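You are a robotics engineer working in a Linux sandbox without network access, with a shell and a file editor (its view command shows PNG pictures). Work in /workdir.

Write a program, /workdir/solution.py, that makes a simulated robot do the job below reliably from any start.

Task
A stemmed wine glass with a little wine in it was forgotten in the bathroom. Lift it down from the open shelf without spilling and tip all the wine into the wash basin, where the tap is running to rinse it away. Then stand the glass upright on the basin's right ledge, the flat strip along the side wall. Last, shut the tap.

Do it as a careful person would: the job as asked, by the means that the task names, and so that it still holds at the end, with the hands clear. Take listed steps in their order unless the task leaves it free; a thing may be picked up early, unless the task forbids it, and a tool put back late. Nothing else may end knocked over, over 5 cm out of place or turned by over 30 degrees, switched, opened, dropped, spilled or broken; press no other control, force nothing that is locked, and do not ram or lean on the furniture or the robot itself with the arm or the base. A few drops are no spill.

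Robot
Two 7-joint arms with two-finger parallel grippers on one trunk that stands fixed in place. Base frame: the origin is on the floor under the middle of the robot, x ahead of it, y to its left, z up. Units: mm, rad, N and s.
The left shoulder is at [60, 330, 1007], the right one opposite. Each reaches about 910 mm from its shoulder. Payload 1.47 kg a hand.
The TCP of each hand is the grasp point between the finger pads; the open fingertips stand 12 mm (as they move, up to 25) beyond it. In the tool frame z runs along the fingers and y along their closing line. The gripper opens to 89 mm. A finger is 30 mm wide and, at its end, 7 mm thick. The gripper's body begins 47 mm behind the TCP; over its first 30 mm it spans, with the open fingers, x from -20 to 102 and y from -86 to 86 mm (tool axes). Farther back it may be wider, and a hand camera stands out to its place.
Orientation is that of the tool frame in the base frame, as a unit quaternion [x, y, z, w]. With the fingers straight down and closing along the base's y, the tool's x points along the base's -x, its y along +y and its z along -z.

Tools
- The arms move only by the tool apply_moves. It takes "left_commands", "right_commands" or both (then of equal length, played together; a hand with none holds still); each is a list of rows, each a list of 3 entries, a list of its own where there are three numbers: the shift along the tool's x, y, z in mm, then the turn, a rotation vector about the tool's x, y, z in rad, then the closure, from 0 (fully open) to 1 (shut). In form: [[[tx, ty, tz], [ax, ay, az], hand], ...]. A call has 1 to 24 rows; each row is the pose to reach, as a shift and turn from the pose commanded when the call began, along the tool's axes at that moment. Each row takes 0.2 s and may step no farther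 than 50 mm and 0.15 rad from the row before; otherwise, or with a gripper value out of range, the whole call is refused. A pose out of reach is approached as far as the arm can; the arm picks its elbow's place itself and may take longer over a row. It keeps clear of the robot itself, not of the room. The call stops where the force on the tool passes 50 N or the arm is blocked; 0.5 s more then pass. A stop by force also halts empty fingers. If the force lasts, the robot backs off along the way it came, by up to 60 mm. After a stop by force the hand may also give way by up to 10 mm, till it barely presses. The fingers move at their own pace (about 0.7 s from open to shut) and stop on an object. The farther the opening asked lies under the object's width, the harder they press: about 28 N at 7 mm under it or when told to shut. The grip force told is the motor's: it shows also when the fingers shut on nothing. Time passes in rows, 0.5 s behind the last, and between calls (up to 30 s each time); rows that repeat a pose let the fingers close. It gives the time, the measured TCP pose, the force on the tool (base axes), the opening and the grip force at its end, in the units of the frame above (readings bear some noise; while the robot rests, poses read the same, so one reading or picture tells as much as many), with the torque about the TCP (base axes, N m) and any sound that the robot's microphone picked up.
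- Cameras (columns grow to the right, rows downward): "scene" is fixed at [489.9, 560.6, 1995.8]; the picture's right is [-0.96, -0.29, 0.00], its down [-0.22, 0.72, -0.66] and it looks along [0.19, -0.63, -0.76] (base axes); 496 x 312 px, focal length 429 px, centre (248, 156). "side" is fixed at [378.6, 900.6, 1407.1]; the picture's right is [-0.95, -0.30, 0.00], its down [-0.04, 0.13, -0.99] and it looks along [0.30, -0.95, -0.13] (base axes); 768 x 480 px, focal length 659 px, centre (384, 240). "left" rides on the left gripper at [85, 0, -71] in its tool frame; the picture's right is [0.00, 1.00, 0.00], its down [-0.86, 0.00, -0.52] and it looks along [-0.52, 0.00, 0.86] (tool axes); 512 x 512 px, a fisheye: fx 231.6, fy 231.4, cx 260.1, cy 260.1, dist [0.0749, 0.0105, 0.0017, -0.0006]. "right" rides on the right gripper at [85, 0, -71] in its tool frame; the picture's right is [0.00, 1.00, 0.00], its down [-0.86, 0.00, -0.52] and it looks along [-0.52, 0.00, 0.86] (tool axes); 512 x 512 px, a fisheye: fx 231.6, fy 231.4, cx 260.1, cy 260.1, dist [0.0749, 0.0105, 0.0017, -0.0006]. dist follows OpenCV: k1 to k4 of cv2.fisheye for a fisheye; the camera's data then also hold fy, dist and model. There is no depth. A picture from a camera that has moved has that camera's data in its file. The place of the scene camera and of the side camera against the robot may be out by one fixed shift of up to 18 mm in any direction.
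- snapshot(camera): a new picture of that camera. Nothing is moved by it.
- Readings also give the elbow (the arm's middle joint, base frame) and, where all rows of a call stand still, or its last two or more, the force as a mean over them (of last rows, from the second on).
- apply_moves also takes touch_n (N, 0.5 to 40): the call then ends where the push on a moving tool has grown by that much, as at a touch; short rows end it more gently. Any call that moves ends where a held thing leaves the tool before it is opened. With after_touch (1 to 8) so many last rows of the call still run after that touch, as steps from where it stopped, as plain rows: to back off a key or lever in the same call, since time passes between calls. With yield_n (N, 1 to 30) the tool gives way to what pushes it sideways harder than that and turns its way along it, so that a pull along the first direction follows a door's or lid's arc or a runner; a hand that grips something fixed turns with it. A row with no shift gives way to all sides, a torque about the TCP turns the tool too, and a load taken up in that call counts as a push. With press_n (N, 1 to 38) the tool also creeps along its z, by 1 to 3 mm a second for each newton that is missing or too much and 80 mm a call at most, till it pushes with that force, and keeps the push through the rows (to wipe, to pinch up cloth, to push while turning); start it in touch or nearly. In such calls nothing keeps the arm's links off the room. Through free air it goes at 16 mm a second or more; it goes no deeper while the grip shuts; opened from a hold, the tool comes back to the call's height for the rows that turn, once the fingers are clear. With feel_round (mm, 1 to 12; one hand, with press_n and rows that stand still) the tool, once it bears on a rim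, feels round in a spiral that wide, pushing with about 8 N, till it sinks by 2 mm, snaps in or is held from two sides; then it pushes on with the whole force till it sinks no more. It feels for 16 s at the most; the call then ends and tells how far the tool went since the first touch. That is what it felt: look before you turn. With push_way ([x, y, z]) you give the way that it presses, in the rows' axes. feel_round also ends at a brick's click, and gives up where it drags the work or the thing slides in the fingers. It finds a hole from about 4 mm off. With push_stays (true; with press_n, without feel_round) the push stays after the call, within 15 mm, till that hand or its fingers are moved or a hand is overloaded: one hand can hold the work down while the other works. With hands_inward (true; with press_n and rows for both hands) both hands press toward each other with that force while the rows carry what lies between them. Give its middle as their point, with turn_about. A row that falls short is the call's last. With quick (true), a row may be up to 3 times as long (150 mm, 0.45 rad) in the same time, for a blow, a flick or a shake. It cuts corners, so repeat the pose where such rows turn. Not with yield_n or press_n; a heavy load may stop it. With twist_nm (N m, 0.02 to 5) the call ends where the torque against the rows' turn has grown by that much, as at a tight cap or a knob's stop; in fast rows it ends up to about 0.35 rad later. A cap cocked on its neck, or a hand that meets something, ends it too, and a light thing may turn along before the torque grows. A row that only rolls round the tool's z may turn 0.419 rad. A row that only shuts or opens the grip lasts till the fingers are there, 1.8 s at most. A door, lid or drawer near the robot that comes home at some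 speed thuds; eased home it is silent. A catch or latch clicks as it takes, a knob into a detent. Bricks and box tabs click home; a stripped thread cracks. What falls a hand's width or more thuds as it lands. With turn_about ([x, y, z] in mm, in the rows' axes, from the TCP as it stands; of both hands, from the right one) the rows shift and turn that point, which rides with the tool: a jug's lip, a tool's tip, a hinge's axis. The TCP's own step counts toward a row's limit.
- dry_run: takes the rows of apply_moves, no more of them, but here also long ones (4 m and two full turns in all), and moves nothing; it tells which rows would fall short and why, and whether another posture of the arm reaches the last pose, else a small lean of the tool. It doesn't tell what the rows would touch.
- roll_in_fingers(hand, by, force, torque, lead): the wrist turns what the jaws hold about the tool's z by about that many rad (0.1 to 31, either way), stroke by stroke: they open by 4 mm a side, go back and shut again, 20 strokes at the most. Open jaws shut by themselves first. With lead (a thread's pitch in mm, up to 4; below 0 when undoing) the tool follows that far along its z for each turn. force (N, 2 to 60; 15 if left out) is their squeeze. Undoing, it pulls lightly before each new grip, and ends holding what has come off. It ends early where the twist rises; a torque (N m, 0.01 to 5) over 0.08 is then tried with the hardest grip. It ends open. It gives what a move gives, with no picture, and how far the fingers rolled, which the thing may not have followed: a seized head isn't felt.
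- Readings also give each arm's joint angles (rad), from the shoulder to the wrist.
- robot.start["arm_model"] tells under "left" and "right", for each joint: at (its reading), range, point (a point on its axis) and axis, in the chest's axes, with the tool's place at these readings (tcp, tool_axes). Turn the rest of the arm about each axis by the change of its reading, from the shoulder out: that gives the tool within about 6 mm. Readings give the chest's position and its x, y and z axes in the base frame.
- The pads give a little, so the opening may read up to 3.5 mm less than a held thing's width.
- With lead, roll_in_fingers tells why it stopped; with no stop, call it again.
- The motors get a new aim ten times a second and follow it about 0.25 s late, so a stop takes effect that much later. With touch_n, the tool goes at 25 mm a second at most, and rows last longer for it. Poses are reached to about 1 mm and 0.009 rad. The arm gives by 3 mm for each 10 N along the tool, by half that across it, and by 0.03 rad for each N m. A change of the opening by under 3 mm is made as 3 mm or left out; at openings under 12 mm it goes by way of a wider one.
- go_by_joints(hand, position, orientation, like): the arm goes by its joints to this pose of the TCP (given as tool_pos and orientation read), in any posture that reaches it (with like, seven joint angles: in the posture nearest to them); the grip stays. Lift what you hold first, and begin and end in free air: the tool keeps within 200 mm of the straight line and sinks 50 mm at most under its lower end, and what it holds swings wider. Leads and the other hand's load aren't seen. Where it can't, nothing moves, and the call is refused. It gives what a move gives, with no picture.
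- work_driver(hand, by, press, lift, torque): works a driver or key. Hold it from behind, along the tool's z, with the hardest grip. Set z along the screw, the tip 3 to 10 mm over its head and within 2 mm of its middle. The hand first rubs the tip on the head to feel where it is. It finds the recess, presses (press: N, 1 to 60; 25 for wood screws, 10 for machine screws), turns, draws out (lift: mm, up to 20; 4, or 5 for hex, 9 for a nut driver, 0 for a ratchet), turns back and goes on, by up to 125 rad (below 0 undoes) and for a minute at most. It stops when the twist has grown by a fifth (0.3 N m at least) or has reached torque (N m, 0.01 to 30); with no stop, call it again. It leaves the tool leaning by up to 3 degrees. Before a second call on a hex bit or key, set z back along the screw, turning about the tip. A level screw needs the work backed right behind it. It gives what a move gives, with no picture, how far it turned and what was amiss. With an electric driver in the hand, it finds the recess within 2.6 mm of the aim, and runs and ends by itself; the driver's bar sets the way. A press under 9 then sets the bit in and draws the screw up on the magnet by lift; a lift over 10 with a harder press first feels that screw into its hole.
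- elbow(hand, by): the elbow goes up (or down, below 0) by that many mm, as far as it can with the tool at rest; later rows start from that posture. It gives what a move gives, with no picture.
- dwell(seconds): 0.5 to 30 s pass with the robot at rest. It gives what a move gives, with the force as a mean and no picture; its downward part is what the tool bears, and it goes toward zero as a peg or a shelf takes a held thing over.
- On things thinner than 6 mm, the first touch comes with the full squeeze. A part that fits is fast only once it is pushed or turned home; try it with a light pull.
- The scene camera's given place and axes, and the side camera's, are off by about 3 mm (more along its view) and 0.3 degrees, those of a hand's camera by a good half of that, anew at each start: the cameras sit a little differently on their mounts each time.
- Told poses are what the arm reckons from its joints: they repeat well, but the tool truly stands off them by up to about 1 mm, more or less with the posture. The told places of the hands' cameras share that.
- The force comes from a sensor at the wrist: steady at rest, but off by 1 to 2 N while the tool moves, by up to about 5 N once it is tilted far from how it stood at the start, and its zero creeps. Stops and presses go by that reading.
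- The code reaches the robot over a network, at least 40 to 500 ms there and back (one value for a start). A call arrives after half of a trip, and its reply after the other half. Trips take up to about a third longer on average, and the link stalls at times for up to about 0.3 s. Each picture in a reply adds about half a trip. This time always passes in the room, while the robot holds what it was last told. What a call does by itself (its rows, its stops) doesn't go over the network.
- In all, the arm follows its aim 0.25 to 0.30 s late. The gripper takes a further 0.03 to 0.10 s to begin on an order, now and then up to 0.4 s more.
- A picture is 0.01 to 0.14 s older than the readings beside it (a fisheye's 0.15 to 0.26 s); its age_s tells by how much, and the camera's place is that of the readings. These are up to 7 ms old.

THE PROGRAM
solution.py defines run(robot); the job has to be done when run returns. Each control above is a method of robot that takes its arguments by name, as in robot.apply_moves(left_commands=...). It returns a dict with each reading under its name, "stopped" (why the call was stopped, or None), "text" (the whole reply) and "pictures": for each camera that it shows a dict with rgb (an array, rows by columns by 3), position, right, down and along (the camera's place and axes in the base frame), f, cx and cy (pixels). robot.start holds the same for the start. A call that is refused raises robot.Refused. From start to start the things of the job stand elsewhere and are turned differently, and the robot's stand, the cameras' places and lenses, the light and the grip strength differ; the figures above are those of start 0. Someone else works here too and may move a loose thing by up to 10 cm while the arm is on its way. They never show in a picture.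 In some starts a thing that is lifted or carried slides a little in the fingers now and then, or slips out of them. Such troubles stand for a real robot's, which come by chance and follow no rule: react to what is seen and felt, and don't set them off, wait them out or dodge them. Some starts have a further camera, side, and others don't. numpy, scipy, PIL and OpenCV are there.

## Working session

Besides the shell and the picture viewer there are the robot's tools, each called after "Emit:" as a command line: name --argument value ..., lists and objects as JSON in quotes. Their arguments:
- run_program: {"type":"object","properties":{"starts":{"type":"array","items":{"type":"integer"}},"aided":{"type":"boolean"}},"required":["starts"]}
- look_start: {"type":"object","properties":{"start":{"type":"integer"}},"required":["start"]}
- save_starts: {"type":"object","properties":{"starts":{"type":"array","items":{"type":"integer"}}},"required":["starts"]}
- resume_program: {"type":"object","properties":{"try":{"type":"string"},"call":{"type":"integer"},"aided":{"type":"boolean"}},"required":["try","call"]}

Start 0 reads:
time_s: 0.0
left_tool_pos: [326.9, 329.9, 1229.9]
left_orientation: [0.001, 1.0, -0.002, 0.001]
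left_wrist_force: [0.0, 0.0, 0.0]
left_ft_torque: [0.0, 0.0, 0.0]
left_finger_gap: 88.7
left_grip_force: 0.1
left_joint angles: [1.518, -0.895, -0.567, 1.693, -0.539, 2.182, -2.337]
left_elbow: [77.8, 532.0, 1225.1]
right_tool_pos: [326.9, -329.8, 1229.4]
right_orientation: [0.0, 1.0, 0.0, 0.0]
right_wrist_force: [0.0, 0.0, 0.0]
right_ft_torque: [0.0, 0.0, 0.0]
right_finger_gap: 88.7
right_grip_force: 0.1
right_joint angles: [1.052, -0.702, -0.497, 1.731, -0.349, 2.025, -2.639]
right_elbow: [6.0, -476.1, 1261.0]
chest position: [-0.0, 0.2, 1007.1]
chest axes: [[1.0, 0.0, 0.0], [0.0, 1.0, 0.0], [0.0, 0.0, 1.0]]
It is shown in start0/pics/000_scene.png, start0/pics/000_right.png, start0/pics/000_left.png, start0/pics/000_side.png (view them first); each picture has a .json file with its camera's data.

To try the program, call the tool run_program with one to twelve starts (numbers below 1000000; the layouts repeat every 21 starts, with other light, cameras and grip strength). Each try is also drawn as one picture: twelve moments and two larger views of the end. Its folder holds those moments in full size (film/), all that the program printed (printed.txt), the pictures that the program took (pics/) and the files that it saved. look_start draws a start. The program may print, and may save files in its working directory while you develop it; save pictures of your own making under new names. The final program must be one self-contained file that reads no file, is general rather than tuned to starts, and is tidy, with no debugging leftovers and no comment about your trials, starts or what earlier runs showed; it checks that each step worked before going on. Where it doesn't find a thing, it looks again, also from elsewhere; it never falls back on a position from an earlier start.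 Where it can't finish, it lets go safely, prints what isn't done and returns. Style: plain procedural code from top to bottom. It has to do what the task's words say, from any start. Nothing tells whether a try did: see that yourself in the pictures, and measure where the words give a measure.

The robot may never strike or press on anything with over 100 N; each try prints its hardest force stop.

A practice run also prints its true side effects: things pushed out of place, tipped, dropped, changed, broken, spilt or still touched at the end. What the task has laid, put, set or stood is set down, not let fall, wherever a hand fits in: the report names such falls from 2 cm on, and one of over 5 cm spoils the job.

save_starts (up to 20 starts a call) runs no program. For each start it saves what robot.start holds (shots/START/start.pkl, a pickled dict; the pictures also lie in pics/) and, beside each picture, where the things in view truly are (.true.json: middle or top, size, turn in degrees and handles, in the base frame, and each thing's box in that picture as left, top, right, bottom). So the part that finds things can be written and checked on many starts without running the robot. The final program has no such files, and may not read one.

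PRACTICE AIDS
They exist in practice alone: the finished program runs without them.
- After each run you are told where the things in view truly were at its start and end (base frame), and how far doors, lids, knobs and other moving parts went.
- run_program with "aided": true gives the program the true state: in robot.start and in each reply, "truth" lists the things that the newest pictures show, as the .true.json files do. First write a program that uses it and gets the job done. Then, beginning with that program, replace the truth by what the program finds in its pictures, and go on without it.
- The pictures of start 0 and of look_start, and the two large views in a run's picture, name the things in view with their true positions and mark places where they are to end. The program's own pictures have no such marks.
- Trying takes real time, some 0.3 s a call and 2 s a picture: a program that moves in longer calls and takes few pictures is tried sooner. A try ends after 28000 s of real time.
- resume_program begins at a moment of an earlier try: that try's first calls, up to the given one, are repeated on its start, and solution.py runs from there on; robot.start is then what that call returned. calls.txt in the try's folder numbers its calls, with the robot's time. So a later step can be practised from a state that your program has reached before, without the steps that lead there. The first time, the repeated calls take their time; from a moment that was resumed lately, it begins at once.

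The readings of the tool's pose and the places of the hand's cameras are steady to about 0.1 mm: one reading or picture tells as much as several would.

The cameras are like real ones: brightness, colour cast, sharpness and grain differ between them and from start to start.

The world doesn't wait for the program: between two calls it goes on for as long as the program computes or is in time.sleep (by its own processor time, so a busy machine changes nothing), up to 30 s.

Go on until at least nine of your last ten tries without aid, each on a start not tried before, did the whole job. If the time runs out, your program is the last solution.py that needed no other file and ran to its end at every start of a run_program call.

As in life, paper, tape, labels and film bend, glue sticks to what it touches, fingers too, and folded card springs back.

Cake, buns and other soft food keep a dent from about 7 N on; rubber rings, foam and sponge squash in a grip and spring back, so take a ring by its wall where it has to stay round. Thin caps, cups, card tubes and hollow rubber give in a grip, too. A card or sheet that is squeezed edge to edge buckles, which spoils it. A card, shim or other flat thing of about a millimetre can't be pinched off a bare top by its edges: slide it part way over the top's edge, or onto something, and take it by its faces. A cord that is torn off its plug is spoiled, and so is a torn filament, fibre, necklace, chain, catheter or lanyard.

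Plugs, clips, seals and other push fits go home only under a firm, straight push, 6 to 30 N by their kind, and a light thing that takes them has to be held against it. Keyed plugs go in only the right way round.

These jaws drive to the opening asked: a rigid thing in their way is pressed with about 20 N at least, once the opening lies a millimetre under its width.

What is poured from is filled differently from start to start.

```bash
cd /workdir; ls -laR . | head -60; nproc; python3 -c "import cv2, numpy, scipy; print(cv2.__version__, numpy.__version__, scipy.__version__)"; pip list 2>/dev/null
```

```text
.:
total 16
drwxr-xr-x  4 agent agent 4096 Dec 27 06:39 .
drwxr-xr-x 22 root  root  4096 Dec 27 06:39 ..
drwxr-xr-x  2 agent agent 4096 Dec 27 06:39 pics
drwxr-xr-x  3 agent agent 4096 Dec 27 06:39 start0

./pics:
total 8
drwxr-xr-x 2 agent agent 4096 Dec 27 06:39 .
drwxr-xr-x 4 agent agent 4096 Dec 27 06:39 ..

./start0:
total 12
drwxr-xr-x 3 agent agent 4096 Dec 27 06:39 .
drwxr-xr-x 4 agent agent 4096 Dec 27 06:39 ..
drwxr-xr-x 2 agent agent 4096 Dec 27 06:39 pics

./start0/pics:
total 1504
drwxr-xr-x 2 agent agent   4096 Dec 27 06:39 .
drwxr-xr-x 3 agent agent   4096 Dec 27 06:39 ..
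-rw-r--r-- 1 agent agent    270 Jan  1  1970 000_left.json
-rw-r--r-- 1 agent agent 361612 Jan  1  1970 000_left.png
-rw-r--r-- 1 agent agent    271 Jan  1  1970 000_right.json
-rw-r--r-- 1 agent agent 395036 Jan  1  1970 000_right.png
-rw-r--r-- 1 agent agent    195 Jan  1  1970 000_scene.json
-rw-r--r-- 1 agent agent 245357 Jan  1  1970 000_scene.png
-rw-r--r-- 1 agent agent    197 Jan  1  1970 000_side.json
-rw-r--r-- 1 agent agent 503927 Jan  1  1970 000_side.png
2
4.12.0 2.3.5 1.16.1
```

View /workdir/start0/pics/000_scene.png

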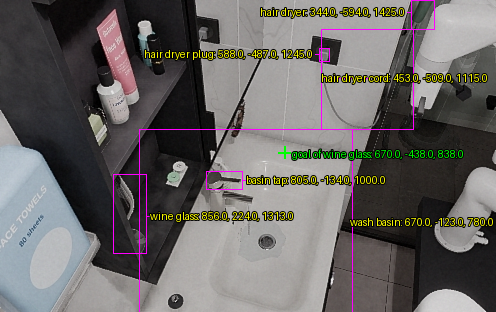

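View /workdir/start0/pics/000_side.png

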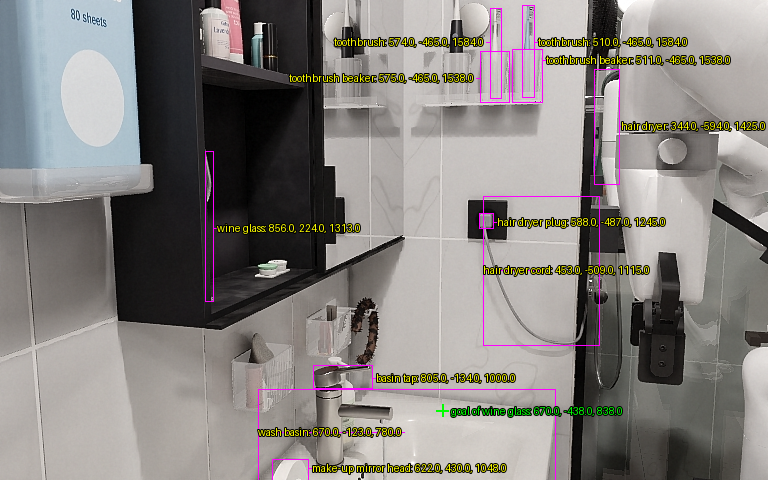

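View /workdir/start0/pics/000_left.png

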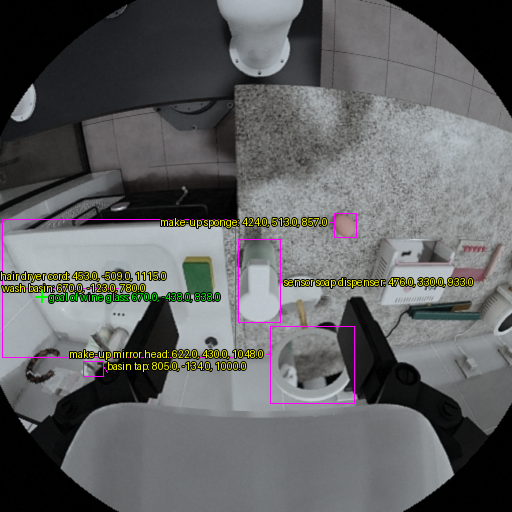

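View /workdir/start0/pics/000_right.png

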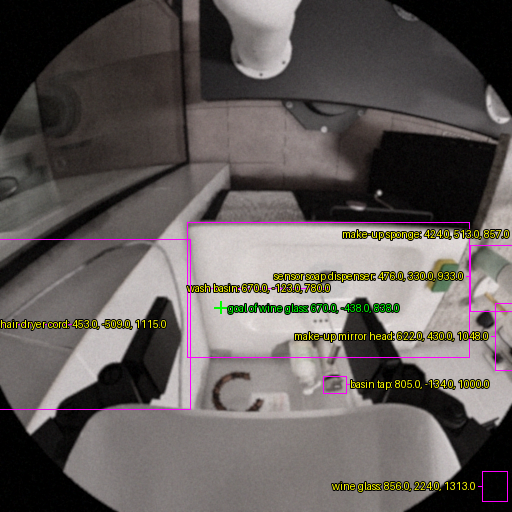

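Emit:
save_starts --starts '[0,1,2,3,4,5,6,7,8,9,10,11,12,13,14,15,16,17,18,19]'

```text
shots/0: start.pkl, pics/000_scene.true.json, pics/000_right.true.json, pics/000_left.true.json, pics/000_side.true.json
shots/1: start.pkl, pics/000_scene.true.json, pics/000_right.true.json, pics/000_left.true.json, pics/000_side.true.json
shots/2: start.pkl, pics/000_scene.true.json, pics/000_right.true.json, pics/000_left.true.json, pics/000_side.true.json
shots/3: start.pkl, pics/000_scene.true.json, pics/000_right.true.json, pics/000_left.true.json, pics/000_side.true.json
shots/4: start.pkl, pics/000_scene.true.json, pics/000_right.true.json, pics/000_left.true.json, pics/000_side.true.json
shots/5: start.pkl, pics/000_scene.true.json, pics/000_right.true.json, pics/000_left.true.json, pics/000_side.true.json
shots/6: start.pkl, pics/000_scene.true.json, pics/000_right.true.json, pics/000_left.true.json, pics/000_side.true.json
shots/7: start.pkl, pics/000_scene.true.json, pics/000_right.true.json, pics/000_left.true.json, pics/000_side.true.json
shots/8: start.pkl, pics/000_scene.true.json, pics/000_right.true.json, pics/000_left.true.json, pics/000_side.true.json
shots/9: start.pkl, pics/000_scene.true.json, pics/000_right.true.json, pics/000_left.true.json, pics/000_side.true.json
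shots/10: start.pkl, pics/000_scene.true.json, pics/000_right.true.json, pics/000_left.true.json, pics/000_side.true.json
shots/11: start.pkl, pics/000_scene.true.json, pics/000_right.true.json, pics/000_left.true.json, pics/000_side.true.json
shots/12: start.pkl, pics/000_scene.true.json, pics/000_right.true.json, pics/000_left.true.json, pics/000_side.true.json
shots/13: start.pkl, pics/000_scene.true.json, pics/000_right.true.json, pics/000_left.true.json, pics/000_side.true.json
shots/14: start.pkl, pics/000_scene.true.json, pics/000_right.true.json, pics/000_left.true.json, pics/000_side.true.json
shots/15: start.pkl, pics/000_scene.true.json, pics/000_right.true.json, pics/000_left.true.json, pics/000_side.true.json
shots/16: start.pkl, pics/000_scene.true.json, pics/000_right.true.json, pics/000_left.true.json, pics/000_side.true.json
shots/17: start.pkl, pics/000_scene.true.json, pics/000_right.true.json, pics/000_left.true.json, pics/000_side.true.json
shots/18: start.pkl, pics/000_scene.true.json, pics/000_right.true.json, pics/000_left.true.json, pics/000_side.true.json
shots/19: start.pkl, pics/000_scene.true.json, pics/000_right.true.json, pics/000_left.true.json, pics/000_side.true.json
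```

```bash
cd /workdir; for f in start0/pics/*.json; do echo $f; cat $f; echo; done
```

```text
start0/pics/000_left.json
{"position": [242.8, 331.4, 1300.1], "right": [0.0002, 1.0, -0.0033], "down": [0.8545, 0.0016, 0.5196], "along": [0.5196, -0.0029, -0.8545], "f": 231.6, "cx": 260.1, "cy": 260.1, "fy": 231.4, "dist": [0.0749, 0.0105, 0.0017, -0.0006], "model": "fisheye", "age_s": 0.204}
start0/pics/000_right.json
{"position": [242.5, -329.8, 1299.5], "right": [-0.0002, 1.0, -0.0001], "down": [0.8555, 0.0003, 0.5179], "along": [0.5179, 0.0001, -0.8555], "f": 231.6, "cx": 260.1, "cy": 260.1, "fy": 231.4, "dist": [0.0749, 0.0105, 0.0017, -0.0006], "model": "fisheye", "age_s": 0.243}
start0/pics/000_scene.json
{"position": [489.9, 560.6, 1995.8], "right": [-0.9556, -0.2946, 0.0], "down": [-0.2225, 0.722, -0.6552], "along": [0.193, -0.6261, -0.7555], "f": 428.6, "cx": 248.0, "cy": 156.0, "age_s": 0.112}
start0/pics/000_side.json
{"position": [378.6, 900.6, 1407.1], "right": [-0.9546, -0.2978, 0.0], "down": [-0.0401, 0.1285, -0.9909], "along": [0.2951, -0.9459, -0.1346], "f": 659.4, "cx": 384.0, "cy": 240.0, "age_s": 0.134}
```

```bash
cd /workdir; cat shots/0/pics/000_scene.true.json; echo; cat shots/0/pics/000_side.true.json; echo; python3 -c "
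import pickle
d=pickle.load(open('shots/0/start.pkl','rb'))
for k,v in d.items():
    if k=='pictures':
        for c,p in v.items(): print(c,{a:(b if a!='rgb' else b.shape) for a,b in p.items()})
    else: print(k,v)
"
```

```text
{"time_s": 0.0, "things": [{"name": "wine glass", "centre": [856.0, 224.0, 1313.0], "size": [81.0, 79.0, 205.0], "yaw": -78.0, "tilt": 0, "foot_top_z": [1211.0, 1416.0], "handles": [[856.0, 224.0, 1269.0]], "box": [113, 174, 146, 253]}, {"name": "wash basin", "centre": [670.0, -123.0, 780.0], "size": [746.0, 471.0, 117.0], "yaw": -90.0, "tilt": 0, "foot_top_z": [721.0, 838.0], "box": [139, 129, 352, 312]}, {"name": "basin's right ledge", "top": [670.0, -438.0, 838.0], "size": [90.0, 360.0], "yaw": -90.0}, {"name": "basin tap", "centre": [805.0, -134.0, 1000.0], "handles": [[750.0, -134.0, 1018.0]], "moves": "turns", "axis": [0.0, 1.0, 0.0], "pivot": [830.0, -134.0, 982.0], "now": 12.0, "shut_open": [0.0, 25.0], "box": [206, 171, 242, 189]}, {"name": "hair dryer cord", "centre": [453.0, -509.0, 1115.0], "corners": [[588.0, -462.0, 1245.0], [583.0, -437.0, 1219.0], [363.0, -600.0, 1299.0], [363.0, -600.0, 1299.0]], "top_z": 1299.0, "box": [321, 29, 413, 129]}, {"name": "hair dryer plug", "centre": [588.0, -487.0, 1245.0], "size": [26.0, 30.0, 45.0], "yaw": -180.0, "tilt": 90, "foot_top_z": [1230.0, 1260.0], "box": [319, 48, 329, 61]}, {"name": "sensor soap dispenser", "centre": [476.0, 330.0, 933.0], "size": [70.0, 117.0, 190.0], "yaw": -90.0, "tilt": 0, "foot_top_z": [838.0, 1028.0]}, {"name": "make-up mirror head", "centre": [622.0, 430.0, 1048.0], "handles": [[637.0, 358.0, 1048.0]], "moves": "turns", "axis": [-0.21, 0.98, 0.0], "pivot": [628.0, 432.0, 1038.0], "now": 0.0, "shut_open": [0.0, 25.0]}, {"name": "hair dryer", "centre": [344.0, -594.0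, 1425.0], "size": [146.0, 72.0, 258.0], "yaw": -90.0, "tilt": 9, "foot_top_z": [1292.0, 1558.0], "handles": [[350.0, -600.0, 1388.0]], "box": [411, 0, 434, 29]}, {"name": "toothbrush beaker", "centre": [511.0, -465.0, 1538.0], "size": [57.0, 57.0, 95.0], "yaw": -90.0, "tilt": 0, "foot_top_z": [1490.0, 1585.0]}, {"name": "toothbrush", "centre": [510.0, -465.0, 1584.0], "size": [17.0, 20.0, 178.0], "yaw": -90.0, "tilt": 0, "foot_top_z": [1495.0, 1673.0]}, {"name": "toothbrush beaker", "centre": [575.0, -465.0, 1538.0], "size": [57.0, 57.0, 95.0], "yaw": -90.0, "tilt": 0, "foot_top_z": [1490.0, 1585.0]}, {"name": "make-up sponge", "centre": [424.0, 513.0, 857.0], "corners": [[448.0, 521.0, 856.0], [425.0, 536.0, 855.0], [401.0, 496.0, 856.0], [417.0, 489.0, 855.0]], "top_z": 879.0}, {"name": "toothbrush", "centre": [574.0, -465.0, 1584.0], "size": [17.0, 20.0, 178.0], "yaw": -90.0, "tilt": 0, "foot_top_z": [1495.0, 1673.0]}]}
{"time_s": 0.0, "things": [{"name": "wine glass", "centre": [856.0, 224.0, 1313.0], "size": [81.0, 79.0, 205.0], "yaw": -78.0, "tilt": 0, "foot_top_z": [1211.0, 1416.0], "handles": [[856.0, 224.0, 1269.0]], "box": [205, 151, 213, 301]}, {"name": "wash basin", "centre": [670.0, -123.0, 780.0], "size": [746.0, 471.0, 117.0], "yaw": -90.0, "tilt": 0, "foot_top_z": [721.0, 838.0], "box": [258, 389, 555, 480]}, {"name": "basin's right ledge", "top": [670.0, -438.0, 838.0], "size": [90.0, 360.0], "yaw": -90.0}, {"name": "basin tap", "centre": [805.0, -134.0, 1000.0], "handles": [[750.0, -134.0, 1018.0]], "moves": "turns", "axis": [0.0, 1.0, 0.0], "pivot": [830.0, -134.0, 982.0], "now": 12.0, "shut_open": [0.0, 25.0], "box": [313, 365, 372, 388]}, {"name": "hair dryer cord", "centre": [453.0, -509.0, 1115.0], "corners": [[588.0, -462.0, 1245.0], [583.0, -437.0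, 1219.0], [363.0, -600.0, 1299.0], [363.0, -600.0, 1299.0]], "top_z": 1299.0, "box": [483, 196, 599, 345]}, {"name": "hair dryer plug", "centre": [588.0, -487.0, 1245.0], "size": [26.0, 30.0, 45.0], "yaw": -180.0, "tilt": 90, "foot_top_z": [1230.0, 1260.0], "box": [479, 213, 493, 228]}, {"name": "sensor soap dispenser", "centre": [476.0, 330.0, 933.0], "size": [70.0, 117.0, 190.0], "yaw": -90.0, "tilt": 0, "foot_top_z": [838.0, 1028.0]}, {"name": "make-up mirror head", "centre": [622.0, 430.0, 1048.0], "handles": [[637.0, 358.0, 1048.0]], "moves": "turns", "axis": [-0.21, 0.98, 0.0], "pivot": [628.0, 432.0, 1038.0], "now": 0.0, "shut_open": [0.0, 25.0], "box": [272, 459, 308, 480]}, {"name": "hair dryer", "centre": [344.0, -594.0, 1425.0], "size": [146.0, 72.0, 258.0], "yaw": -90.0, "tilt": 9, "foot_top_z": [1292.0, 1558.0], "handles": [[350.0, -600.0, 1388.0]], "box": [594, 69, 619, 184]}, {"name": "toothbrush beaker", "centre": [511.0, -465.0, 1538.0], "size": [57.0, 57.0, 95.0], "yaw": -90.0, "tilt": 0, "foot_top_z": [1490.0, 1585.0], "box": [512, 49, 542, 102]}, {"name": "toothbrush", "centre": [510.0, -465.0, 1584.0], "size": [17.0, 20.0, 178.0], "yaw": -90.0, "tilt": 0, "foot_top_z": [1495.0, 1673.0], "box": [522, 5, 534, 97]}, {"name": "toothbrush beaker", "centre": [575.0, -465.0, 1538.0], "size": [57.0, 57.0, 95.0], "yaw": -90.0, "tilt": 0, "foot_top_z": [1490.0, 1585.0], "box": [480, 51, 509, 102]}, {"name": "make-up sponge", "centre": [424.0, 513.0, 857.0], "corners": [[448.0, 521.0, 856.0], [425.0, 536.0, 855.0], [401.0, 496.0, 856.0], [417.0, 489.0, 855.0]], "top_z": 879.0}, {"name": "toothbrush", "centre": [574.0, -465.0, 1584.0], "size": [17.0, 20.0, 178.0], "yaw": -90.0, "tilt": 0, "foot_top_z": [1495.0, 1673.0], "box": [490, 8, 501, 98]}]}
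stopped None
text time_s: 0.0
left_tool_pos: [326.9, 329.9, 1229.9]
left_orientation: [0.001, 1.0, -0.002, 0.001]
left_wrist_force: [0.0, 0.0, 0.0]
left_ft_torque: [0.0, 0.0, 0.0]
left_finger_gap: 88.7
left_grip_force: 0.1
left_joint angles: [1.518, -0.895, -0.567, 1.693, -0.539, 2.182, -2.337]
left_elbow: [77.8, 532.0, 1225.1]
right_tool_pos: [326.9, -329.8, 1229.4]
right_orientation: [0.0, 1.0, 0.0, 0.0]
right_wrist_force: [0.0, 0.0, 0.0]
right_ft_torque: [0.0, 0.0, 0.0]
right_finger_gap: 88.7
right_grip_force: 0.1
right_joint angles: [1.052, -0.702, -0.497, 1.731, -0.349, 2.025, -2.639]
right_elbow: [6.0, -476.1, 1261.0]
chest position: [-0.0, 0.2, 1007.1]
chest axes: [[1.0, 0.0, 0.0], [0.0, 1.0, 0.0], [0.0, 0.0, 1.0]]
time_s 0.0
left_tool_pos [326.9, 329.9, 1229.9]
left_orientation [0.001, 1.0, -0.002, 0.001]
left_wrist_force [0.0, 0.0, 0.0]
left_ft_torque [0.0, 0.0, 0.0]
left_finger_gap 88.7
left_grip_force 0.1
left_joint angles [1.518, -0.895, -0.567, 1.693, -0.539, 2.182, -2.337]
left_elbow [77.8, 532.0, 1225.1]
right_tool_pos [326.9, -329.8, 1229.4]
right_orientation [0.0, 1.0, 0.0, 0.0]
right_wrist_force [0.0, 0.0, 0.0]
right_ft_torque [0.0, 0.0, 0.0]
right_finger_gap 88.7
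right_grip_force 0.1
right_joint angles [1.052, -0.702, -0.497, 1.731, -0.349, 2.025, -2.639]
right_elbow [6.0, -476.1, 1261.0]
chest position [-0.0, 0.2, 1007.1]
chest axes [[1.0, 0.0, 0.0], [0.0, 1.0, 0.0], [0.0, 0.0, 1.0]]
scene {'position': array([ 489.9,  560.6, 1995.8]), 'right': array([-0.9556, -0.2946,  0.    ]), 'down': array([-0.2225,  0.722 , -0.6552]), 'along': array([ 0.193 , -0.6261, -0.7555]), 'f': 428.6, 'cx': 248.0, 'cy': 156.0, 'age_s': 0.112, 'rgb': (312, 496, 3)}
right {'position': array([ 242.5, -329.8, 1299.5]), 'right': array([-2.e-04,  1.e+00, -1.e-04]), 'down': array([8.555e-01, 3.000e-04, 5.179e-01]), 'along': array([ 5.179e-01,  1.000e-04, -8.555e-01]), 'f': 231.6, 'cx': 260.1, 'cy': 260.1, 'fy': 231.4, 'dist': array([ 0.0749,  0.0105,  0.0017, -0.0006]), 'model': 'fisheye', 'age_s': 0.243, 'rgb': (512, 512, 3)}
left {'position': array([ 242.8,  331.4, 1300.1]), 'right': array([ 2.0e-04,  1.0e+00, -3.3e-03]), 'down': array([0.8545, 0.0016, 0.5196]), 'along': array([ 0.5196, -0.0029, -0.8545]), 'f': 231.6, 'cx': 260.1, 'cy': 260.1, 'fy': 231.4, 'dist': array([ 0.0749,  0.0105,  0.0017, -0.0006]), 'model': 'fisheye', 'age_s': 0.204, 'rgb': (512, 512, 3)}
side {'position': array([ 378.6,  900.6, 1407.1]), 'right': array([-0.9546, -0.2978,  0.    ]), 'down': array([-0.0401,  0.1285, -0.9909]), 'along': array([ 0.2951, -0.9459, -0.1346]), 'f': 659.4, 'cx': 384.0, 'cy': 240.0, 'age_s': 0.134, 'rgb': (480, 768, 3)}
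arm_model {'left': {'at': [1.51826, -0.89553, -0.5681, 1.69349, -0.53931, 2.18166, -2.3363], 'range': [[-3.05433, 3.05433], [-2.02458, 2.05949], [-3.05433, 3.05433], [-0.05236, 3.15905], [-3.05433, 3.05433], [-1.65806, 3.10669], [-3.05433, 3.05433]], 'point': [[60.0, 330.0, 0.0], [60.0, 330.0, 0.0], [48.0, 558.4, 183.1], [77.7, 532.2, 217.7], [273.6, 385.5, 469.5], [273.6, 385.5, 469.5], [326.4, 330.4, 372.7]], 'axis': [[0.0, 0.0, -1.0], [0.9986, 0.0524, 0.0], [0.0409, -0.7795, -0.6251], [0.8242, 0.38, -0.4199], [-0.5656, 0.5897, -0.5765], [0.7219, 0.692, -0.0003], [-0.0022, 0.0028, 1.0]], 'slides': [False, False, False, False, False, False, False], 'tcp': [326.8, 329.9, 222.9], 'tool_axes': [[-1.0, 0.0012, -0.0022], [0.0012, 1.0, -0.0028], [0.0022, -0.0028, -1.0]]}, 'right': {'at': [1.05331, -0.70092, -0.49724, 1.73067, -0.34907, 2.02406, -2.63894], 'range': [[-3.05433, 3.05433], [-2.02458, 2.05949], [-3.05433, 3.05433], [-0.05236, 3.15905], [-3.05433, 3.05433], [-1.65806, 3.10669], [-3.05433, 3.05433]], 'point': [[60.0, -330.0, 0.0], [60.0, -330.0, 0.0], [-33.5, -494.2, 223.9], [5.7, -476.0, 253.7], [260.4, -366.4, 469.2], [260.4, -366.4, 469.2], [327.1, -329.8, 372.2]], 'axis': [[0.0, 0.0, 1.0], [-0.869, 0.4947, 0.0], [-0.3191, -0.5605, 0.7643], [-0.5835, 0.7516, 0.3076], [0.7881, 0.4326, 0.438], [-0.4812, 0.8766, 0.0001], [0.0001, 0.0001, -1.0]], 'slides': [False, False, False, False, False, False, False], 'tcp': [327.1, -329.8, 222.4], 'tool_axes': [[-1.0, 0.0007, -0.0001], [0.0007, 1.0, 0.0001], [0.0001, 0.0001, -1.0]]}}
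```

Emit:
save_starts --starts '[20,21,22,23,24,25,26,27,28,29,30,31,32,33,34,35,36,37,38,39]'

```text
shots/20: start.pkl, pics/000_scene.true.json, pics/000_right.true.json, pics/000_left.true.json, pics/000_side.true.json
shots/21: start.pkl, pics/000_scene.true.json, pics/000_right.true.json, pics/000_left.true.json, pics/000_side.true.json
shots/22: start.pkl, pics/000_scene.true.json, pics/000_right.true.json, pics/000_left.true.json, pics/000_side.true.json
shots/23: start.pkl, pics/000_scene.true.json, pics/000_right.true.json, pics/000_left.true.json, pics/000_side.true.json
shots/24: start.pkl, pics/000_scene.true.json, pics/000_right.true.json, pics/000_left.true.json, pics/000_side.true.json
shots/25: start.pkl, pics/000_scene.true.json, pics/000_right.true.json, pics/000_left.true.json, pics/000_side.true.json
shots/26: start.pkl, pics/000_scene.true.json, pics/000_right.true.json, pics/000_left.true.json, pics/000_side.true.json
shots/27: start.pkl, pics/000_scene.true.json, pics/000_right.true.json, pics/000_left.true.json, pics/000_side.true.json
shots/28: start.pkl, pics/000_scene.true.json, pics/000_right.true.json, pics/000_left.true.json, pics/000_side.true.json
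shots/29: start.pkl, pics/000_scene.true.json, pics/000_right.true.json, pics/000_left.true.json, pics/000_side.true.json
shots/30: start.pkl, pics/000_scene.true.json, pics/000_right.true.json, pics/000_left.true.json, pics/000_side.true.json
shots/31: start.pkl, pics/000_scene.true.json, pics/000_right.true.json, pics/000_left.true.json, pics/000_side.true.json
shots/32: start.pkl, pics/000_scene.true.json, pics/000_right.true.json, pics/000_left.true.json, pics/000_side.true.json
shots/33: start.pkl, pics/000_scene.true.json, pics/000_right.true.json, pics/000_left.true.json, pics/000_side.true.json
shots/34: start.pkl, pics/000_scene.true.json, pics/000_right.true.json, pics/000_left.true.json, pics/000_side.true.json
shots/35: start.pkl, pics/000_scene.true.json, pics/000_right.true.json, pics/000_left.true.json, pics/000_side.true.json
shots/36: start.pkl, pics/000_scene.true.json, pics/000_right.true.json, pics/000_left.true.json, pics/000_side.true.json
shots/37: start.pkl, pics/000_scene.true.json, pics/000_right.true.json, pics/000_left.true.json, pics/000_side.true.json
shots/38: start.pkl, pics/000_scene.true.json, pics/000_right.true.json, pics/000_left.true.json, pics/000_side.true.json
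shots/39: start.pkl, pics/000_scene.true.json, pics/000_right.true.json, pics/000_left.true.json, pics/000_side.true.json
```

```bash
cd /workdir; cat > tab.py <<'E'
import json,glob,pickle
for s in range(40):
    T={}
    for f in glob.glob(f'shots/{s}/pics/*.true.json'):
        for t in json.load(open(f))['things']: T[t['name']]=t
    d=pickle.load(open(f'shots/{s}/start.pkl','rb'))
    g=T.get('wine glass',{});b=T.get('wash basin',{});l=T.get("basin's right ledge",{});t=T.get('basin tap',{})
    print(s,'G',g.get('centre'),g.get('size'),g.get('foot_top_z'),g.get('handles'),'B',b.get('centre'),b.get('yaw'),'L',l.get('top'),'T',t.get('pivot'),t.get('handles'),t.get('now'),t.get('axis'))
print()
for s in range(40):
    d=pickle.load(open(f'shots/{s}/start.pkl','rb'))
    print(s,d['left_tool_pos'],d['right_tool_pos'],d['chest position'],[(c,p['position'].tolist(),p['f']) for c,p in d['pictures'].items() if c in('scene','side')], d['pictures']['left']['f'])
names=set()
for f in glob.glob(f'shots/*/pics/*.true.json'):
    for t in json.load(open(f))['things']: names.add(t['name'])
print(names)
E
python3 tab.py
```

```text
0 G [856.0, 224.0, 1313.0] [81.0, 79.0, 205.0] [1211.0, 1416.0] [[856.0, 224.0, 1269.0]] B [670.0, -123.0, 780.0] -90.0 L [670.0, -438.0, 838.0] T [830.0, -134.0, 982.0] [[750.0, -134.0, 1018.0]] 12.0 [0.0, 1.0, 0.0]
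1 G [853.0, 233.0, 1313.0] [81.0, 79.0, 205.0] [1211.0, 1416.0] [[853.0, 233.0, 1269.0]] B [670.0, -23.0, 780.0] -90.0 L [670.0, -338.0, 838.0] T [830.0, -34.0, 982.0] [[750.0, -34.0, 1018.0]] 12.0 [0.0, 1.0, 0.0]
2 G [899.0, 279.0, 1313.0] [81.0, 79.0, 205.0] [1211.0, 1416.0] [[899.0, 279.0, 1269.0]] B [720.0, 27.0, 780.0] -90.0 L [720.0, -288.0, 838.0] T [880.0, 16.0, 982.0] [[800.0, 16.0, 1018.0]] 12.0 [0.0, 1.0, 0.0]
3 G [825.0, 215.0, 1313.0] [81.0, 79.0, 205.0] [1211.0, 1416.0] [[825.0, 215.0, 1269.0]] B [670.0, -73.0, 780.0] -90.0 L [670.0, -388.0, 838.0] T [830.0, -84.0, 982.0] [[750.0, -84.0, 1018.0]] 12.0 [0.0, 1.0, 0.0]
4 G [888.0, 331.0, 1313.0] [81.0, 79.0, 205.0] [1211.0, 1416.0] [[888.0, 331.0, 1269.0]] B [720.0, 27.0, 780.0] -90.0 L [720.0, -288.0, 838.0] T [880.0, 16.0, 982.0] [[800.0, 16.0, 1018.0]] 12.0 [0.0, 1.0, 0.0]
5 G [837.0, 225.0, 1313.0] [81.0, 79.0, 205.0] [1211.0, 1416.0] [[837.0, 225.0, 1269.0]] B [670.0, -73.0, 780.0] -90.0 L [670.0, -388.0, 838.0] T [830.0, -84.0, 982.0] [[750.0, -84.0, 1018.0]] 12.0 [0.0, 1.0, 0.0]
6 G [829.0, 209.0, 1313.0] [81.0, 79.0, 205.0] [1211.0, 1416.0] [[829.0, 209.0, 1269.0]] B [670.0, -73.0, 780.0] -90.0 L [670.0, -388.0, 838.0] T [830.0, -84.0, 982.0] [[750.0, -84.0, 1018.0]] 12.0 [0.0, 1.0, 0.0]
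7 G [827.0, 177.0, 1313.0] [81.0, 79.0, 205.0] [1211.0, 1416.0] [[827.0, 177.0, 1269.0]] B [670.0, -123.0, 780.0] -90.0 L [670.0, -438.0, 838.0] T [830.0, -134.0, 982.0] [[750.0, -134.0, 1018.0]] 12.0 [0.0, 1.0, 0.0]
8 G [846.0, 231.0, 1313.0] [81.0, 79.0, 205.0] [1211.0, 1416.0] [[846.0, 231.0, 1269.0]] B [670.0, -73.0, 780.0] -90.0 L [670.0, -388.0, 838.0] T [830.0, -84.0, 982.0] [[750.0, -84.0, 1018.0]] 12.0 [0.0, 1.0, 0.0]
9 G [819.0, 286.0, 1313.0] [81.0, 79.0, 205.0] [1211.0, 1416.0] [[819.0, 286.0, 1269.0]] B [670.0, -23.0, 780.0] -90.0 L [670.0, -338.0, 838.0] T [830.0, -34.0, 982.0] [[750.0, -34.0, 1018.0]] 12.0 [0.0, 1.0, 0.0]
10 G [854.0, 190.0, 1313.0] [81.0, 79.0, 205.0] [1211.0, 1416.0] [[854.0, 190.0, 1269.0]] B [670.0, -123.0, 780.0] -90.0 L [670.0, -438.0, 838.0] T [830.0, -134.0, 982.0] [[750.0, -134.0, 1018.0]] 12.0 [0.0, 1.0, 0.0]
11 G [840.0, 172.0, 1313.0] [81.0, 79.0, 205.0] [1211.0, 1416.0] [[840.0, 172.0, 1269.0]] B [670.0, -123.0, 780.0] -90.0 L [670.0, -438.0, 838.0] T [830.0, -134.0, 982.0] [[750.0, -134.0, 1018.0]] 12.0 [0.0, 1.0, 0.0]
12 G [852.0, 180.0, 1313.0] [81.0, 79.0, 205.0] [1211.0, 1416.0] [[852.0, 180.0, 1269.0]] B [670.0, -123.0, 780.0] -90.0 L [670.0, -438.0, 838.0] T [830.0, -134.0, 982.0] [[750.0, -134.0, 1018.0]] 12.0 [0.0, 1.0, 0.0]
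13 G [826.0, 204.0, 1313.0] [81.0, 79.0, 205.0] [1211.0, 1416.0] [[826.0, 204.0, 1269.0]] B [670.0, -73.0, 780.0] -90.0 L [670.0, -388.0, 838.0] T [830.0, -84.0, 982.0] [[750.0, -84.0, 1018.0]] 12.0 [0.0, 1.0, 0.0]
14 G [699.0, -572.0, 1313.0] [81.0, 79.0, 205.0] [1211.0, 1416.0] [[699.0, -572.0, 1269.0]] B [387.0, -632.0, 780.0] -135.0 L [164.0, -854.0, 838.0] T [492.0, -752.0, 982.0] [[436.0, -696.0, 1018.0]] 12.0 [0.71, 0.71, 0.0]
15 G [830.0, 275.0, 1313.0] [81.0, 79.0, 205.0] [1211.0, 1416.0] [[830.0, 275.0, 1269.0]] B [670.0, -73.0, 780.0] -90.0 L [670.0, -388.0, 838.0] T [830.0, -84.0, 982.0] [[750.0, -84.0, 1018.0]] 12.0 [0.0, 1.0, 0.0]
16 G [882.0, 319.0, 1313.0] [81.0, 79.0, 205.0] [1211.0, 1416.0] [[882.0, 319.0, 1269.0]] B [720.0, 27.0, 780.0] -90.0 L [720.0, -288.0, 838.0] T [880.0, 16.0, 982.0] [[800.0, 16.0, 1018.0]] 12.0 [0.0, 1.0, 0.0]
17 G [853.0, 163.0, 1313.0] [81.0, 79.0, 205.0] [1211.0, 1416.0] [[853.0, 163.0, 1269.0]] B [670.0, -123.0, 780.0] -90.0 L [670.0, -438.0, 838.0] T [830.0, -134.0, 982.0] [[750.0, -134.0, 1018.0]] 12.0 [0.0, 1.0, 0.0]
18 G [859.0, 197.0, 1314.0] [81.0, 79.0, 205.0] [1211.0, 1416.0] [[859.0, 197.0, 1269.0]] B [670.0, -123.0, 780.0] -90.0 L [670.0, -438.0, 838.0] T [830.0, -134.0, 982.0] [[750.0, -134.0, 1018.0]] 12.0 [0.0, 1.0, 0.0]
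19 G [857.0, 224.0, 1313.0] [81.0, 79.0, 205.0] [1211.0, 1416.0] [[857.0, 224.0, 1269.0]] B [670.0, -73.0, 780.0] -90.0 L [670.0, -388.0, 838.0] T [830.0, -84.0, 982.0] [[750.0, -84.0, 1018.0]] 12.0 [0.0, 1.0, 0.0]
20 G [829.0, 221.0, 1313.0] [81.0, 79.0, 205.0] [1211.0, 1416.0] [[829.0, 221.0, 1269.0]] B [670.0, -123.0, 780.0] -90.0 L [670.0, -438.0, 838.0] T [830.0, -134.0, 982.0] [[750.0, -134.0, 1018.0]] 12.0 [0.0, 1.0, 0.0]
21 G [856.0, 224.0, 1313.0] [81.0, 79.0, 205.0] [1211.0, 1416.0] [[856.0, 224.0, 1269.0]] B [670.0, -123.0, 780.0] -90.0 L [670.0, -438.0, 838.0] T [830.0, -134.0, 982.0] [[750.0, -134.0, 1018.0]] 12.0 [0.0, 1.0, 0.0]
22 G [853.0, 233.0, 1313.0] [81.0, 79.0, 205.0] [1211.0, 1416.0] [[853.0, 233.0, 1269.0]] B [670.0, -23.0, 780.0] -90.0 L [670.0, -338.0, 838.0] T [830.0, -34.0, 982.0] [[750.0, -34.0, 1018.0]] 12.0 [0.0, 1.0, 0.0]
23 G [899.0, 279.0, 1313.0] [81.0, 79.0, 205.0] [1211.0, 1416.0] [[899.0, 279.0, 1269.0]] B [720.0, 27.0, 780.0] -90.0 L [720.0, -288.0, 838.0] T [880.0, 16.0, 982.0] [[800.0, 16.0, 1018.0]] 12.0 [0.0, 1.0, 0.0]
24 G [825.0, 215.0, 1313.0] [81.0, 79.0, 205.0] [1211.0, 1416.0] [[825.0, 215.0, 1269.0]] B [670.0, -73.0, 780.0] -90.0 L [670.0, -388.0, 838.0] T [830.0, -84.0, 982.0] [[750.0, -84.0, 1018.0]] 12.0 [0.0, 1.0, 0.0]
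25 G [888.0, 331.0, 1313.0] [81.0, 79.0, 205.0] [1211.0, 1416.0] [[888.0, 331.0, 1269.0]] B [720.0, 27.0, 780.0] -90.0 L [720.0, -288.0, 838.0] T [880.0, 16.0, 982.0] [[800.0, 16.0, 1018.0]] 12.0 [0.0, 1.0, 0.0]
26 G [837.0, 225.0, 1313.0] [81.0, 79.0, 205.0] [1211.0, 1416.0] [[837.0, 225.0, 1269.0]] B [670.0, -73.0, 780.0] -90.0 L [670.0, -388.0, 838.0] T [830.0, -84.0, 982.0] [[750.0, -84.0, 1018.0]] 12.0 [0.0, 1.0, 0.0]
27 G [829.0, 209.0, 1313.0] [81.0, 79.0, 205.0] [1211.0, 1416.0] [[829.0, 209.0, 1269.0]] B [670.0, -73.0, 780.0] -90.0 L [670.0, -388.0, 838.0] T [830.0, -84.0, 982.0] [[750.0, -84.0, 1018.0]] 12.0 [0.0, 1.0, 0.0]
28 G [827.0, 177.0, 1313.0] [81.0, 79.0, 205.0] [1211.0, 1416.0] [[827.0, 177.0, 1269.0]] B [670.0, -123.0, 780.0] -90.0 L [670.0, -438.0, 838.0] T [830.0, -134.0, 982.0] [[750.0, -134.0, 1018.0]] 12.0 [0.0, 1.0, 0.0]
29 G [846.0, 231.0, 1313.0] [81.0, 79.0, 205.0] [1211.0, 1416.0] [[846.0, 231.0, 1269.0]] B [670.0, -73.0, 780.0] -90.0 L [670.0, -388.0, 838.0] T [830.0, -84.0, 982.0] [[750.0, -84.0, 1018.0]] 12.0 [0.0, 1.0, 0.0]
30 G [819.0, 286.0, 1313.0] [81.0, 79.0, 205.0] [1211.0, 1416.0] [[819.0, 286.0, 1269.0]] B [670.0, -23.0, 780.0] -90.0 L [670.0, -338.0, 838.0] T [830.0, -34.0, 982.0] [[750.0, -34.0, 1018.0]] 12.0 [0.0, 1.0, 0.0]
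31 G [854.0, 190.0, 1313.0] [81.0, 79.0, 205.0] [1211.0, 1416.0] [[854.0, 190.0, 1269.0]] B [670.0, -123.0, 780.0] -90.0 L [670.0, -438.0, 838.0] T [830.0, -134.0, 982.0] [[750.0, -134.0, 1018.0]] 12.0 [0.0, 1.0, 0.0]
32 G [840.0, 172.0, 1313.0] [81.0, 79.0, 205.0] [1211.0, 1416.0] [[840.0, 172.0, 1269.0]] B [670.0, -123.0, 780.0] -90.0 L [670.0, -438.0, 838.0] T [830.0, -134.0, 982.0] [[750.0, -134.0, 1018.0]] 12.0 [0.0, 1.0, 0.0]
33 G [852.0, 180.0, 1313.0] [81.0, 79.0, 205.0] [1211.0, 1416.0] [[852.0, 180.0, 1269.0]] B [670.0, -123.0, 780.0] -90.0 L [670.0, -438.0, 838.0] T [830.0, -134.0, 982.0] [[750.0, -134.0, 1018.0]] 12.0 [0.0, 1.0, 0.0]
34 G [826.0, 204.0, 1313.0] [81.0, 79.0, 205.0] [1211.0, 1416.0] [[826.0, 204.0, 1269.0]] B [670.0, -73.0, 780.0] -90.0 L [670.0, -388.0, 838.0] T [830.0, -84.0, 982.0] [[750.0, -84.0, 1018.0]] 12.0 [0.0, 1.0, 0.0]
35 G [699.0, -572.0, 1313.0] [81.0, 79.0, 205.0] [1211.0, 1416.0] [[699.0, -572.0, 1269.0]] B [387.0, -632.0, 780.0] -135.0 L [164.0, -854.0, 838.0] T [492.0, -752.0, 982.0] [[436.0, -696.0, 1018.0]] 12.0 [0.71, 0.71, 0.0]
36 G [830.0, 275.0, 1313.0] [81.0, 79.0, 205.0] [1211.0, 1416.0] [[830.0, 275.0, 1269.0]] B [670.0, -73.0, 780.0] -90.0 L [670.0, -388.0, 838.0] T [830.0, -84.0, 982.0] [[750.0, -84.0, 1018.0]] 12.0 [0.0, 1.0, 0.0]
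37 G [882.0, 319.0, 1313.0] [81.0, 79.0, 205.0] [1211.0, 1416.0] [[882.0, 319.0, 1269.0]] B [720.0, 27.0, 780.0] -90.0 L [720.0, -288.0, 838.0] T [880.0, 16.0, 982.0] [[800.0, 16.0, 1018.0]] 12.0 [0.0, 1.0, 0.0]
38 G [853.0, 163.0, 1313.0] [81.0, 79.0, 205.0] [1211.0, 1416.0] [[853.0, 163.0, 1269.0]] B [670.0, -123.0, 780.0] -90.0 L [670.0, -438.0, 838.0] T [830.0, -134.0, 982.0] [[750.0, -134.0, 1018.0]] 12.0 [0.0, 1.0, 0.0]
39 G [859.0, 197.0, 1314.0] [81.0, 79.0, 205.0] [1211.0, 1416.0] [[859.0, 197.0, 1269.0]] B [670.0, -123.0, 780.0] -90.0 L [670.0, -438.0, 838.0] T [830.0, -134.0, 982.0] [[750.0, -134.0, 1018.0]] 12.0 [0.0, 1.0, 0.0]

0 [326.9, 329.9, 1229.9] [326.9, -329.8, 1229.4] [-0.0, 0.2, 1007.1] [('scene', [489.9, 560.6, 1995.8], 428.6), ('side', [378.6, 900.6, 1407.1], 659.4)] 231.6
1 [327.0, 330.4, 1229.6] [326.8, -330.1, 1229.5] [0.1, 0.2, 1007.0] [('scene', [487.3, 679.5, 1891.1], 428.6), ('side', [257.7, -205.9, 2113.8], 454.9)] 231.6
2 [327.0, 330.2, 1229.5] [327.0, -330.3, 1229.3] [-0.1, -0.1, 1006.9] [('scene', [214.5, 479.7, 1954.8], 410.3), ('side', [257.6, 1109.6, 1846.7], 659.4)] 231.6
3 [433.6, 330.5, 1229.2] [327.3, -330.1, 1229.1] [0.1, -0.1, 1007.0] [('scene', [458.9, 601.8, 1964.2], 428.6), ('side', [272.3, -144.2, 2156.4], 514.5)] 231.6
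4 [327.1, 330.4, 1229.6] [326.8, -330.2, 1229.4] [0.1, -0.0, 1007.0] [('scene', [383.2, 817.9, 1771.6], 428.6), ('side', [193.8, 1407.6, 2194.2], 659.4)] 231.6
5 [326.9, 330.5, 1229.7] [326.4, -329.6, 1229.3] [0.1, 0.0, 1007.1] [('scene', [479.2, 581.5, 1979.1], 428.6), ('side', [315.3, 1358.9, 2214.3], 659.4)] 231.6
6 [327.1, 330.3, 1229.4] [326.7, -329.7, 1229.3] [0.1, -0.0, 1007.1] [('scene', [448.6, 509.5, 2029.9], 428.6), ('side', [209.8, -106.7, 2131.9], 538.8)] 231.6
7 [327.0, 330.3, 1228.9] [327.0, -330.1, 1229.5] [-0.0, 0.1, 1007.1] [('scene', [385.0, 584.8, 1962.6], 428.6), ('side', [350.1, -51.8, 2201.2], 659.4)] 231.6
8 [327.2, 330.4, 1229.4] [327.1, -330.0, 1229.3] [-0.2, 0.0, 1006.9] [('scene', [246.4, 525.2, 1946.0], 428.6), ('side', [476.5, -260.2, 2180.4], 391.4)] 231.6
9 [326.7, 330.3, 1229.6] [327.0, -329.6, 1229.0] [0.0, -0.2, 1006.9] [('scene', [-24.3, 665.9, 2184.9], 428.6), ('side', [636.1, 748.6, 1834.9], 659.4)] 231.6
10 [434.4, 329.8, 1230.3] [327.1, -329.8, 1229.3] [0.0, 0.1, 1007.1] [('scene', [527.6, 752.5, 1796.5], 428.6), ('side', [504.6, 151.7, 2193.7], 659.4)] 231.6
11 [433.8, 330.0, 1229.3] [327.2, -329.7, 1228.9] [0.1, -0.0, 1007.1] [('scene', [112.4, 557.4, 1846.7], 428.6), ('side', [49.4, -509.0, 1953.0], 416.8)] 231.6
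12 [327.3, 330.4, 1229.4] [327.0, -330.1, 1229.3] [0.1, 0.1, 1007.1] [('scene', [307.2, 623.3, 1883.0], 428.6), ('side', [164.0, -555.0, 1985.9], 406.4)] 231.6
13 [327.2, 329.8, 1229.3] [327.0, -330.2, 1229.3] [0.0, -0.1, 1007.0] [('scene', [442.0, 571.1, 1986.1], 428.6), ('side', [251.0, -41.6, 2153.0], 616.4)] 231.6
14 [327.3, 329.8, 1229.3] [327.0, -330.1, 1229.7] [-0.0, 0.1, 1006.9] [('scene', [866.4, 295.3, 2011.8], 377.7), ('side', [1027.5, 538.0, 1475.4], 583.5)] 231.6
15 [327.1, 330.2, 1229.4] [326.9, -330.2, 1229.2] [-0.1, 0.2, 1007.0] [('scene', [264.6, 722.5, 1766.9], 428.6), ('side', [573.5, 1415.8, 2182.6], 659.4)] 231.6
16 [327.1, 330.3, 1229.7] [327.1, -329.9, 1229.4] [0.0, 0.1, 1007.1] [('scene', [381.8, 671.6, 1922.0], 428.6), ('side', [98.0, 1424.0, 2104.8], 659.4)] 231.6
17 [327.2, 329.8, 1229.3] [326.9, -329.7, 1229.3] [0.1, 0.1, 1007.0] [('scene', [222.3, 478.3, 1967.5], 428.6), ('side', [377.5, -413.4, 2139.1], 462.4)] 231.6
18 [327.0, 330.2, 1229.5] [327.2, -330.1, 1228.9] [-0.1, 0.1, 1007.0] [('scene', [265.9, 960.2, 2029.3], 428.6), ('side', [499.2, -352.3, 2179.2], 391.3)] 231.6
19 [326.9, 330.4, 1229.4] [327.1, -330.4, 1228.9] [-0.1, 0.1, 1007.0] [('scene', [596.4, 727.1, 1842.3], 428.6), ('side', [347.5, 200.7, 2140.3], 659.4)] 231.6
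20 [433.9, 329.9, 1229.7] [327.3, -329.9, 1228.8] [0.0, 0.1, 1006.9] [('scene', [202.9, 481.9, 1966.8], 428.6), ('side', [448.6, 1267.6, 1468.8], 659.4)] 231.6
21 [327.2, 330.5, 1229.9] [326.8, -330.0, 1228.6] [0.1, -0.0, 1007.1] [('scene', [364.2, 549.6, 1974.5], 428.6), ('side', [133.3, -548.7, 1974.2], 401.9)] 231.6
22 [326.9, 329.9, 1229.7] [327.0, -330.1, 1229.5] [-0.1, 0.1, 1006.9] [('scene', [354.2, 656.6, 1877.3], 428.6), ('side', [68.0, 1414.7, 2021.4], 659.4)] 231.6
23 [326.9, 330.8, 1229.6] [326.9, -329.8, 1229.5] [-0.2, -0.1, 1007.0] [('scene', [186.1, 616.7, 1828.0], 428.6), ('side', [348.0, 36.9, 2146.0], 560.5)] 231.6
24 [326.8, 330.4, 1229.5] [328.0, -330.4, 1229.4] [0.2, 0.0, 1006.9] [('scene', [536.9, 794.3, 1758.0], 428.6), ('side', [487.5, 1437.3, 2141.8], 659.4)] 231.6
25 [327.2, 330.0, 1229.6] [327.2, -330.7, 1229.6] [0.3, -0.0, 1007.0] [('scene', [309.3, 563.1, 1989.6], 428.6), ('side', [381.9, -12.5, 2176.3], 471.8)] 231.6
26 [327.4, 330.3, 1229.5] [327.0, -330.1, 1229.6] [0.0, 0.1, 1007.1] [('scene', [261.3, 459.7, 2001.3], 428.6), ('side', [244.8, -221.3, 2128.9], 462.6)] 231.6
27 [326.9, 330.2, 1229.4] [327.1, -330.2, 1229.5] [0.0, -0.1, 1006.9] [('scene', [282.3, 573.7, 1929.7], 428.6), ('side', [362.1, -117.3, 2182.2], 534.4)] 231.6
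28 [433.6, 330.3, 1229.2] [327.2, -330.0, 1229.4] [0.0, -0.1, 1007.0] [('scene', [309.7, 499.6, 2005.2], 428.6), ('side', [209.2, -536.3, 2036.7], 414.9)] 231.6
29 [434.0, 329.7, 1229.3] [327.1, -329.9, 1229.1] [0.2, -0.1, 1007.0] [('scene', [186.7, 521.7, 1916.1], 428.6), ('side', [243.1, 1410.1, 2109.8], 659.4)] 231.6
30 [327.2, 329.9, 1229.7] [327.1, -330.4, 1228.9] [0.0, -0.3, 1006.9] [('scene', [446.5, 742.7, 1826.7], 428.6), ('side', [600.0, 173.1, 2183.3], 615.1)] 231.6
31 [433.7, 329.7, 1228.9] [327.5, -330.0, 1228.8] [-0.1, 0.0, 1006.9] [('scene', [454.9, 715.0, 1831.2], 428.6), ('side', [308.6, 1416.9, 2108.5], 659.4)] 231.6
32 [433.6, 329.7, 1229.7] [327.2, -330.0, 1229.5] [0.1, 0.0, 1006.9] [('scene', [370.0, 699.0, 1837.1], 428.6), ('side', [53.5, 1150.4, 1509.8], 659.4)] 231.6
33 [433.9, 329.9, 1229.5] [327.0, -330.0, 1229.2] [-0.0, 0.2, 1006.9] [('scene', [530.2, 762.5, 1783.0], 428.6), ('side', [385.5, 174.0, 2167.4], 659.4)] 231.6
34 [327.3, 330.5, 1229.5] [327.1, -329.6, 1229.2] [-0.1, -0.0, 1007.1] [('scene', [178.1, 761.9, 2211.4], 428.6), ('side', [612.0, 87.3, 2206.1], 628.7)] 231.6
35 [327.1, 330.6, 1230.0] [186.1, -710.0, 1228.8] [0.1, -0.1, 1007.0] [('scene', [1038.8, 357.3, 1793.7], 380.9), ('side', [963.5, 1176.9, 2170.5], 659.4)] 231.6
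36 [327.2, 330.5, 1229.0] [327.1, -330.0, 1229.5] [-0.1, -0.1, 1006.9] [('scene', [259.1, 545.0, 1949.1], 428.6), ('side', [386.7, -348.9, 2148.4], 381.0)] 231.6
37 [327.3, 330.7, 1229.6] [326.5, -329.9, 1229.5] [-0.2, 0.1, 1007.0] [('scene', [584.1, 619.3, 2003.4], 428.6), ('side', [464.9, -157.0, 2178.1], 396.6)] 231.6
38 [433.6, 330.0, 1229.3] [327.3, -330.1, 1229.2] [-0.1, -0.0, 1007.0] [('scene', [514.2, 720.9, 1836.7], 428.6), ('side', [429.1, 1369.4, 2213.1], 659.4)] 231.6
39 [327.2, 330.7, 1230.2] [326.6, -330.1, 1229.4] [0.0, 0.1, 1007.0] [('scene', [395.2, 497.2, 2018.2], 428.6), ('side', [178.4, -505.6, 2018.0], 405.3)] 231.6
{'make-up mirror head', 'contact lens case', 'hair dryer plug', 'hair dryer switch', 'toothbrush', 'sponge', 'make-up mirror light button', 'furry headband', 'comb', 'sliding mirror', 'wash basin', "basin's right ledge", 'hair dryer', 'make-up mirror', 'lens case left lid', 'wine glass', 'make-up sponge', 'sensor soap dispenser', 'lens case right lid', 'hair clip', 'toothbrush beaker', 'foam hand wash pump', 'basin tap', 'hair dryer cord'}
```

```bash
cd /workdir; cat > mont.py <<'E'
import pickle,sys,cv2,numpy as np
def tile(ims,cols,w,h):
    out=[]
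    for im in ims:
        s=min(w/im.shape[1],h/im.shape[0])
        r=cv2.resize(im,None,fx=s,fy=s,interpolation=cv2.INTER_AREA if s<1 else cv2.INTER_CUBIC)
        c=np.zeros((h,w,3),np.uint8); c[:r.shape[0],:r.shape[1]]=r[:h,:w]; out.append(c)
    while len(out)%cols: out.append(np.zeros((h,w,3),np.uint8))
    return np.vstack([np.hstack(out[i:i+cols]) for i in range(0,len(out),cols)])
if __name__=='__main__':
    cam=sys.argv[1]; ss=[int(a) for a in sys.argv[3:]]
    ims=[]
    for s in ss:
        im=pickle.load(open(f'shots/{s}/start.pkl','rb'))['pictures'][cam]['rgb'][:,:,::-1].copy()
        cv2.putText(im,str(s),(5,20),0,0.7,(0,255,255),2); ims.append(im)
    w,h=(496,312) if cam in('scene','side') else (500,500)
    cv2.imwrite(sys.argv[2],tile(ims,3,w,h))
E
mkdir -p v; python3 mont.py scene v/a.png 1 2 3 4 7 8 9 11 14 35 18 20; python3 mont.py side v/b.png 1 2 3 4 7 8 9 11 14 35 18 20
```

```text
(no output)
```

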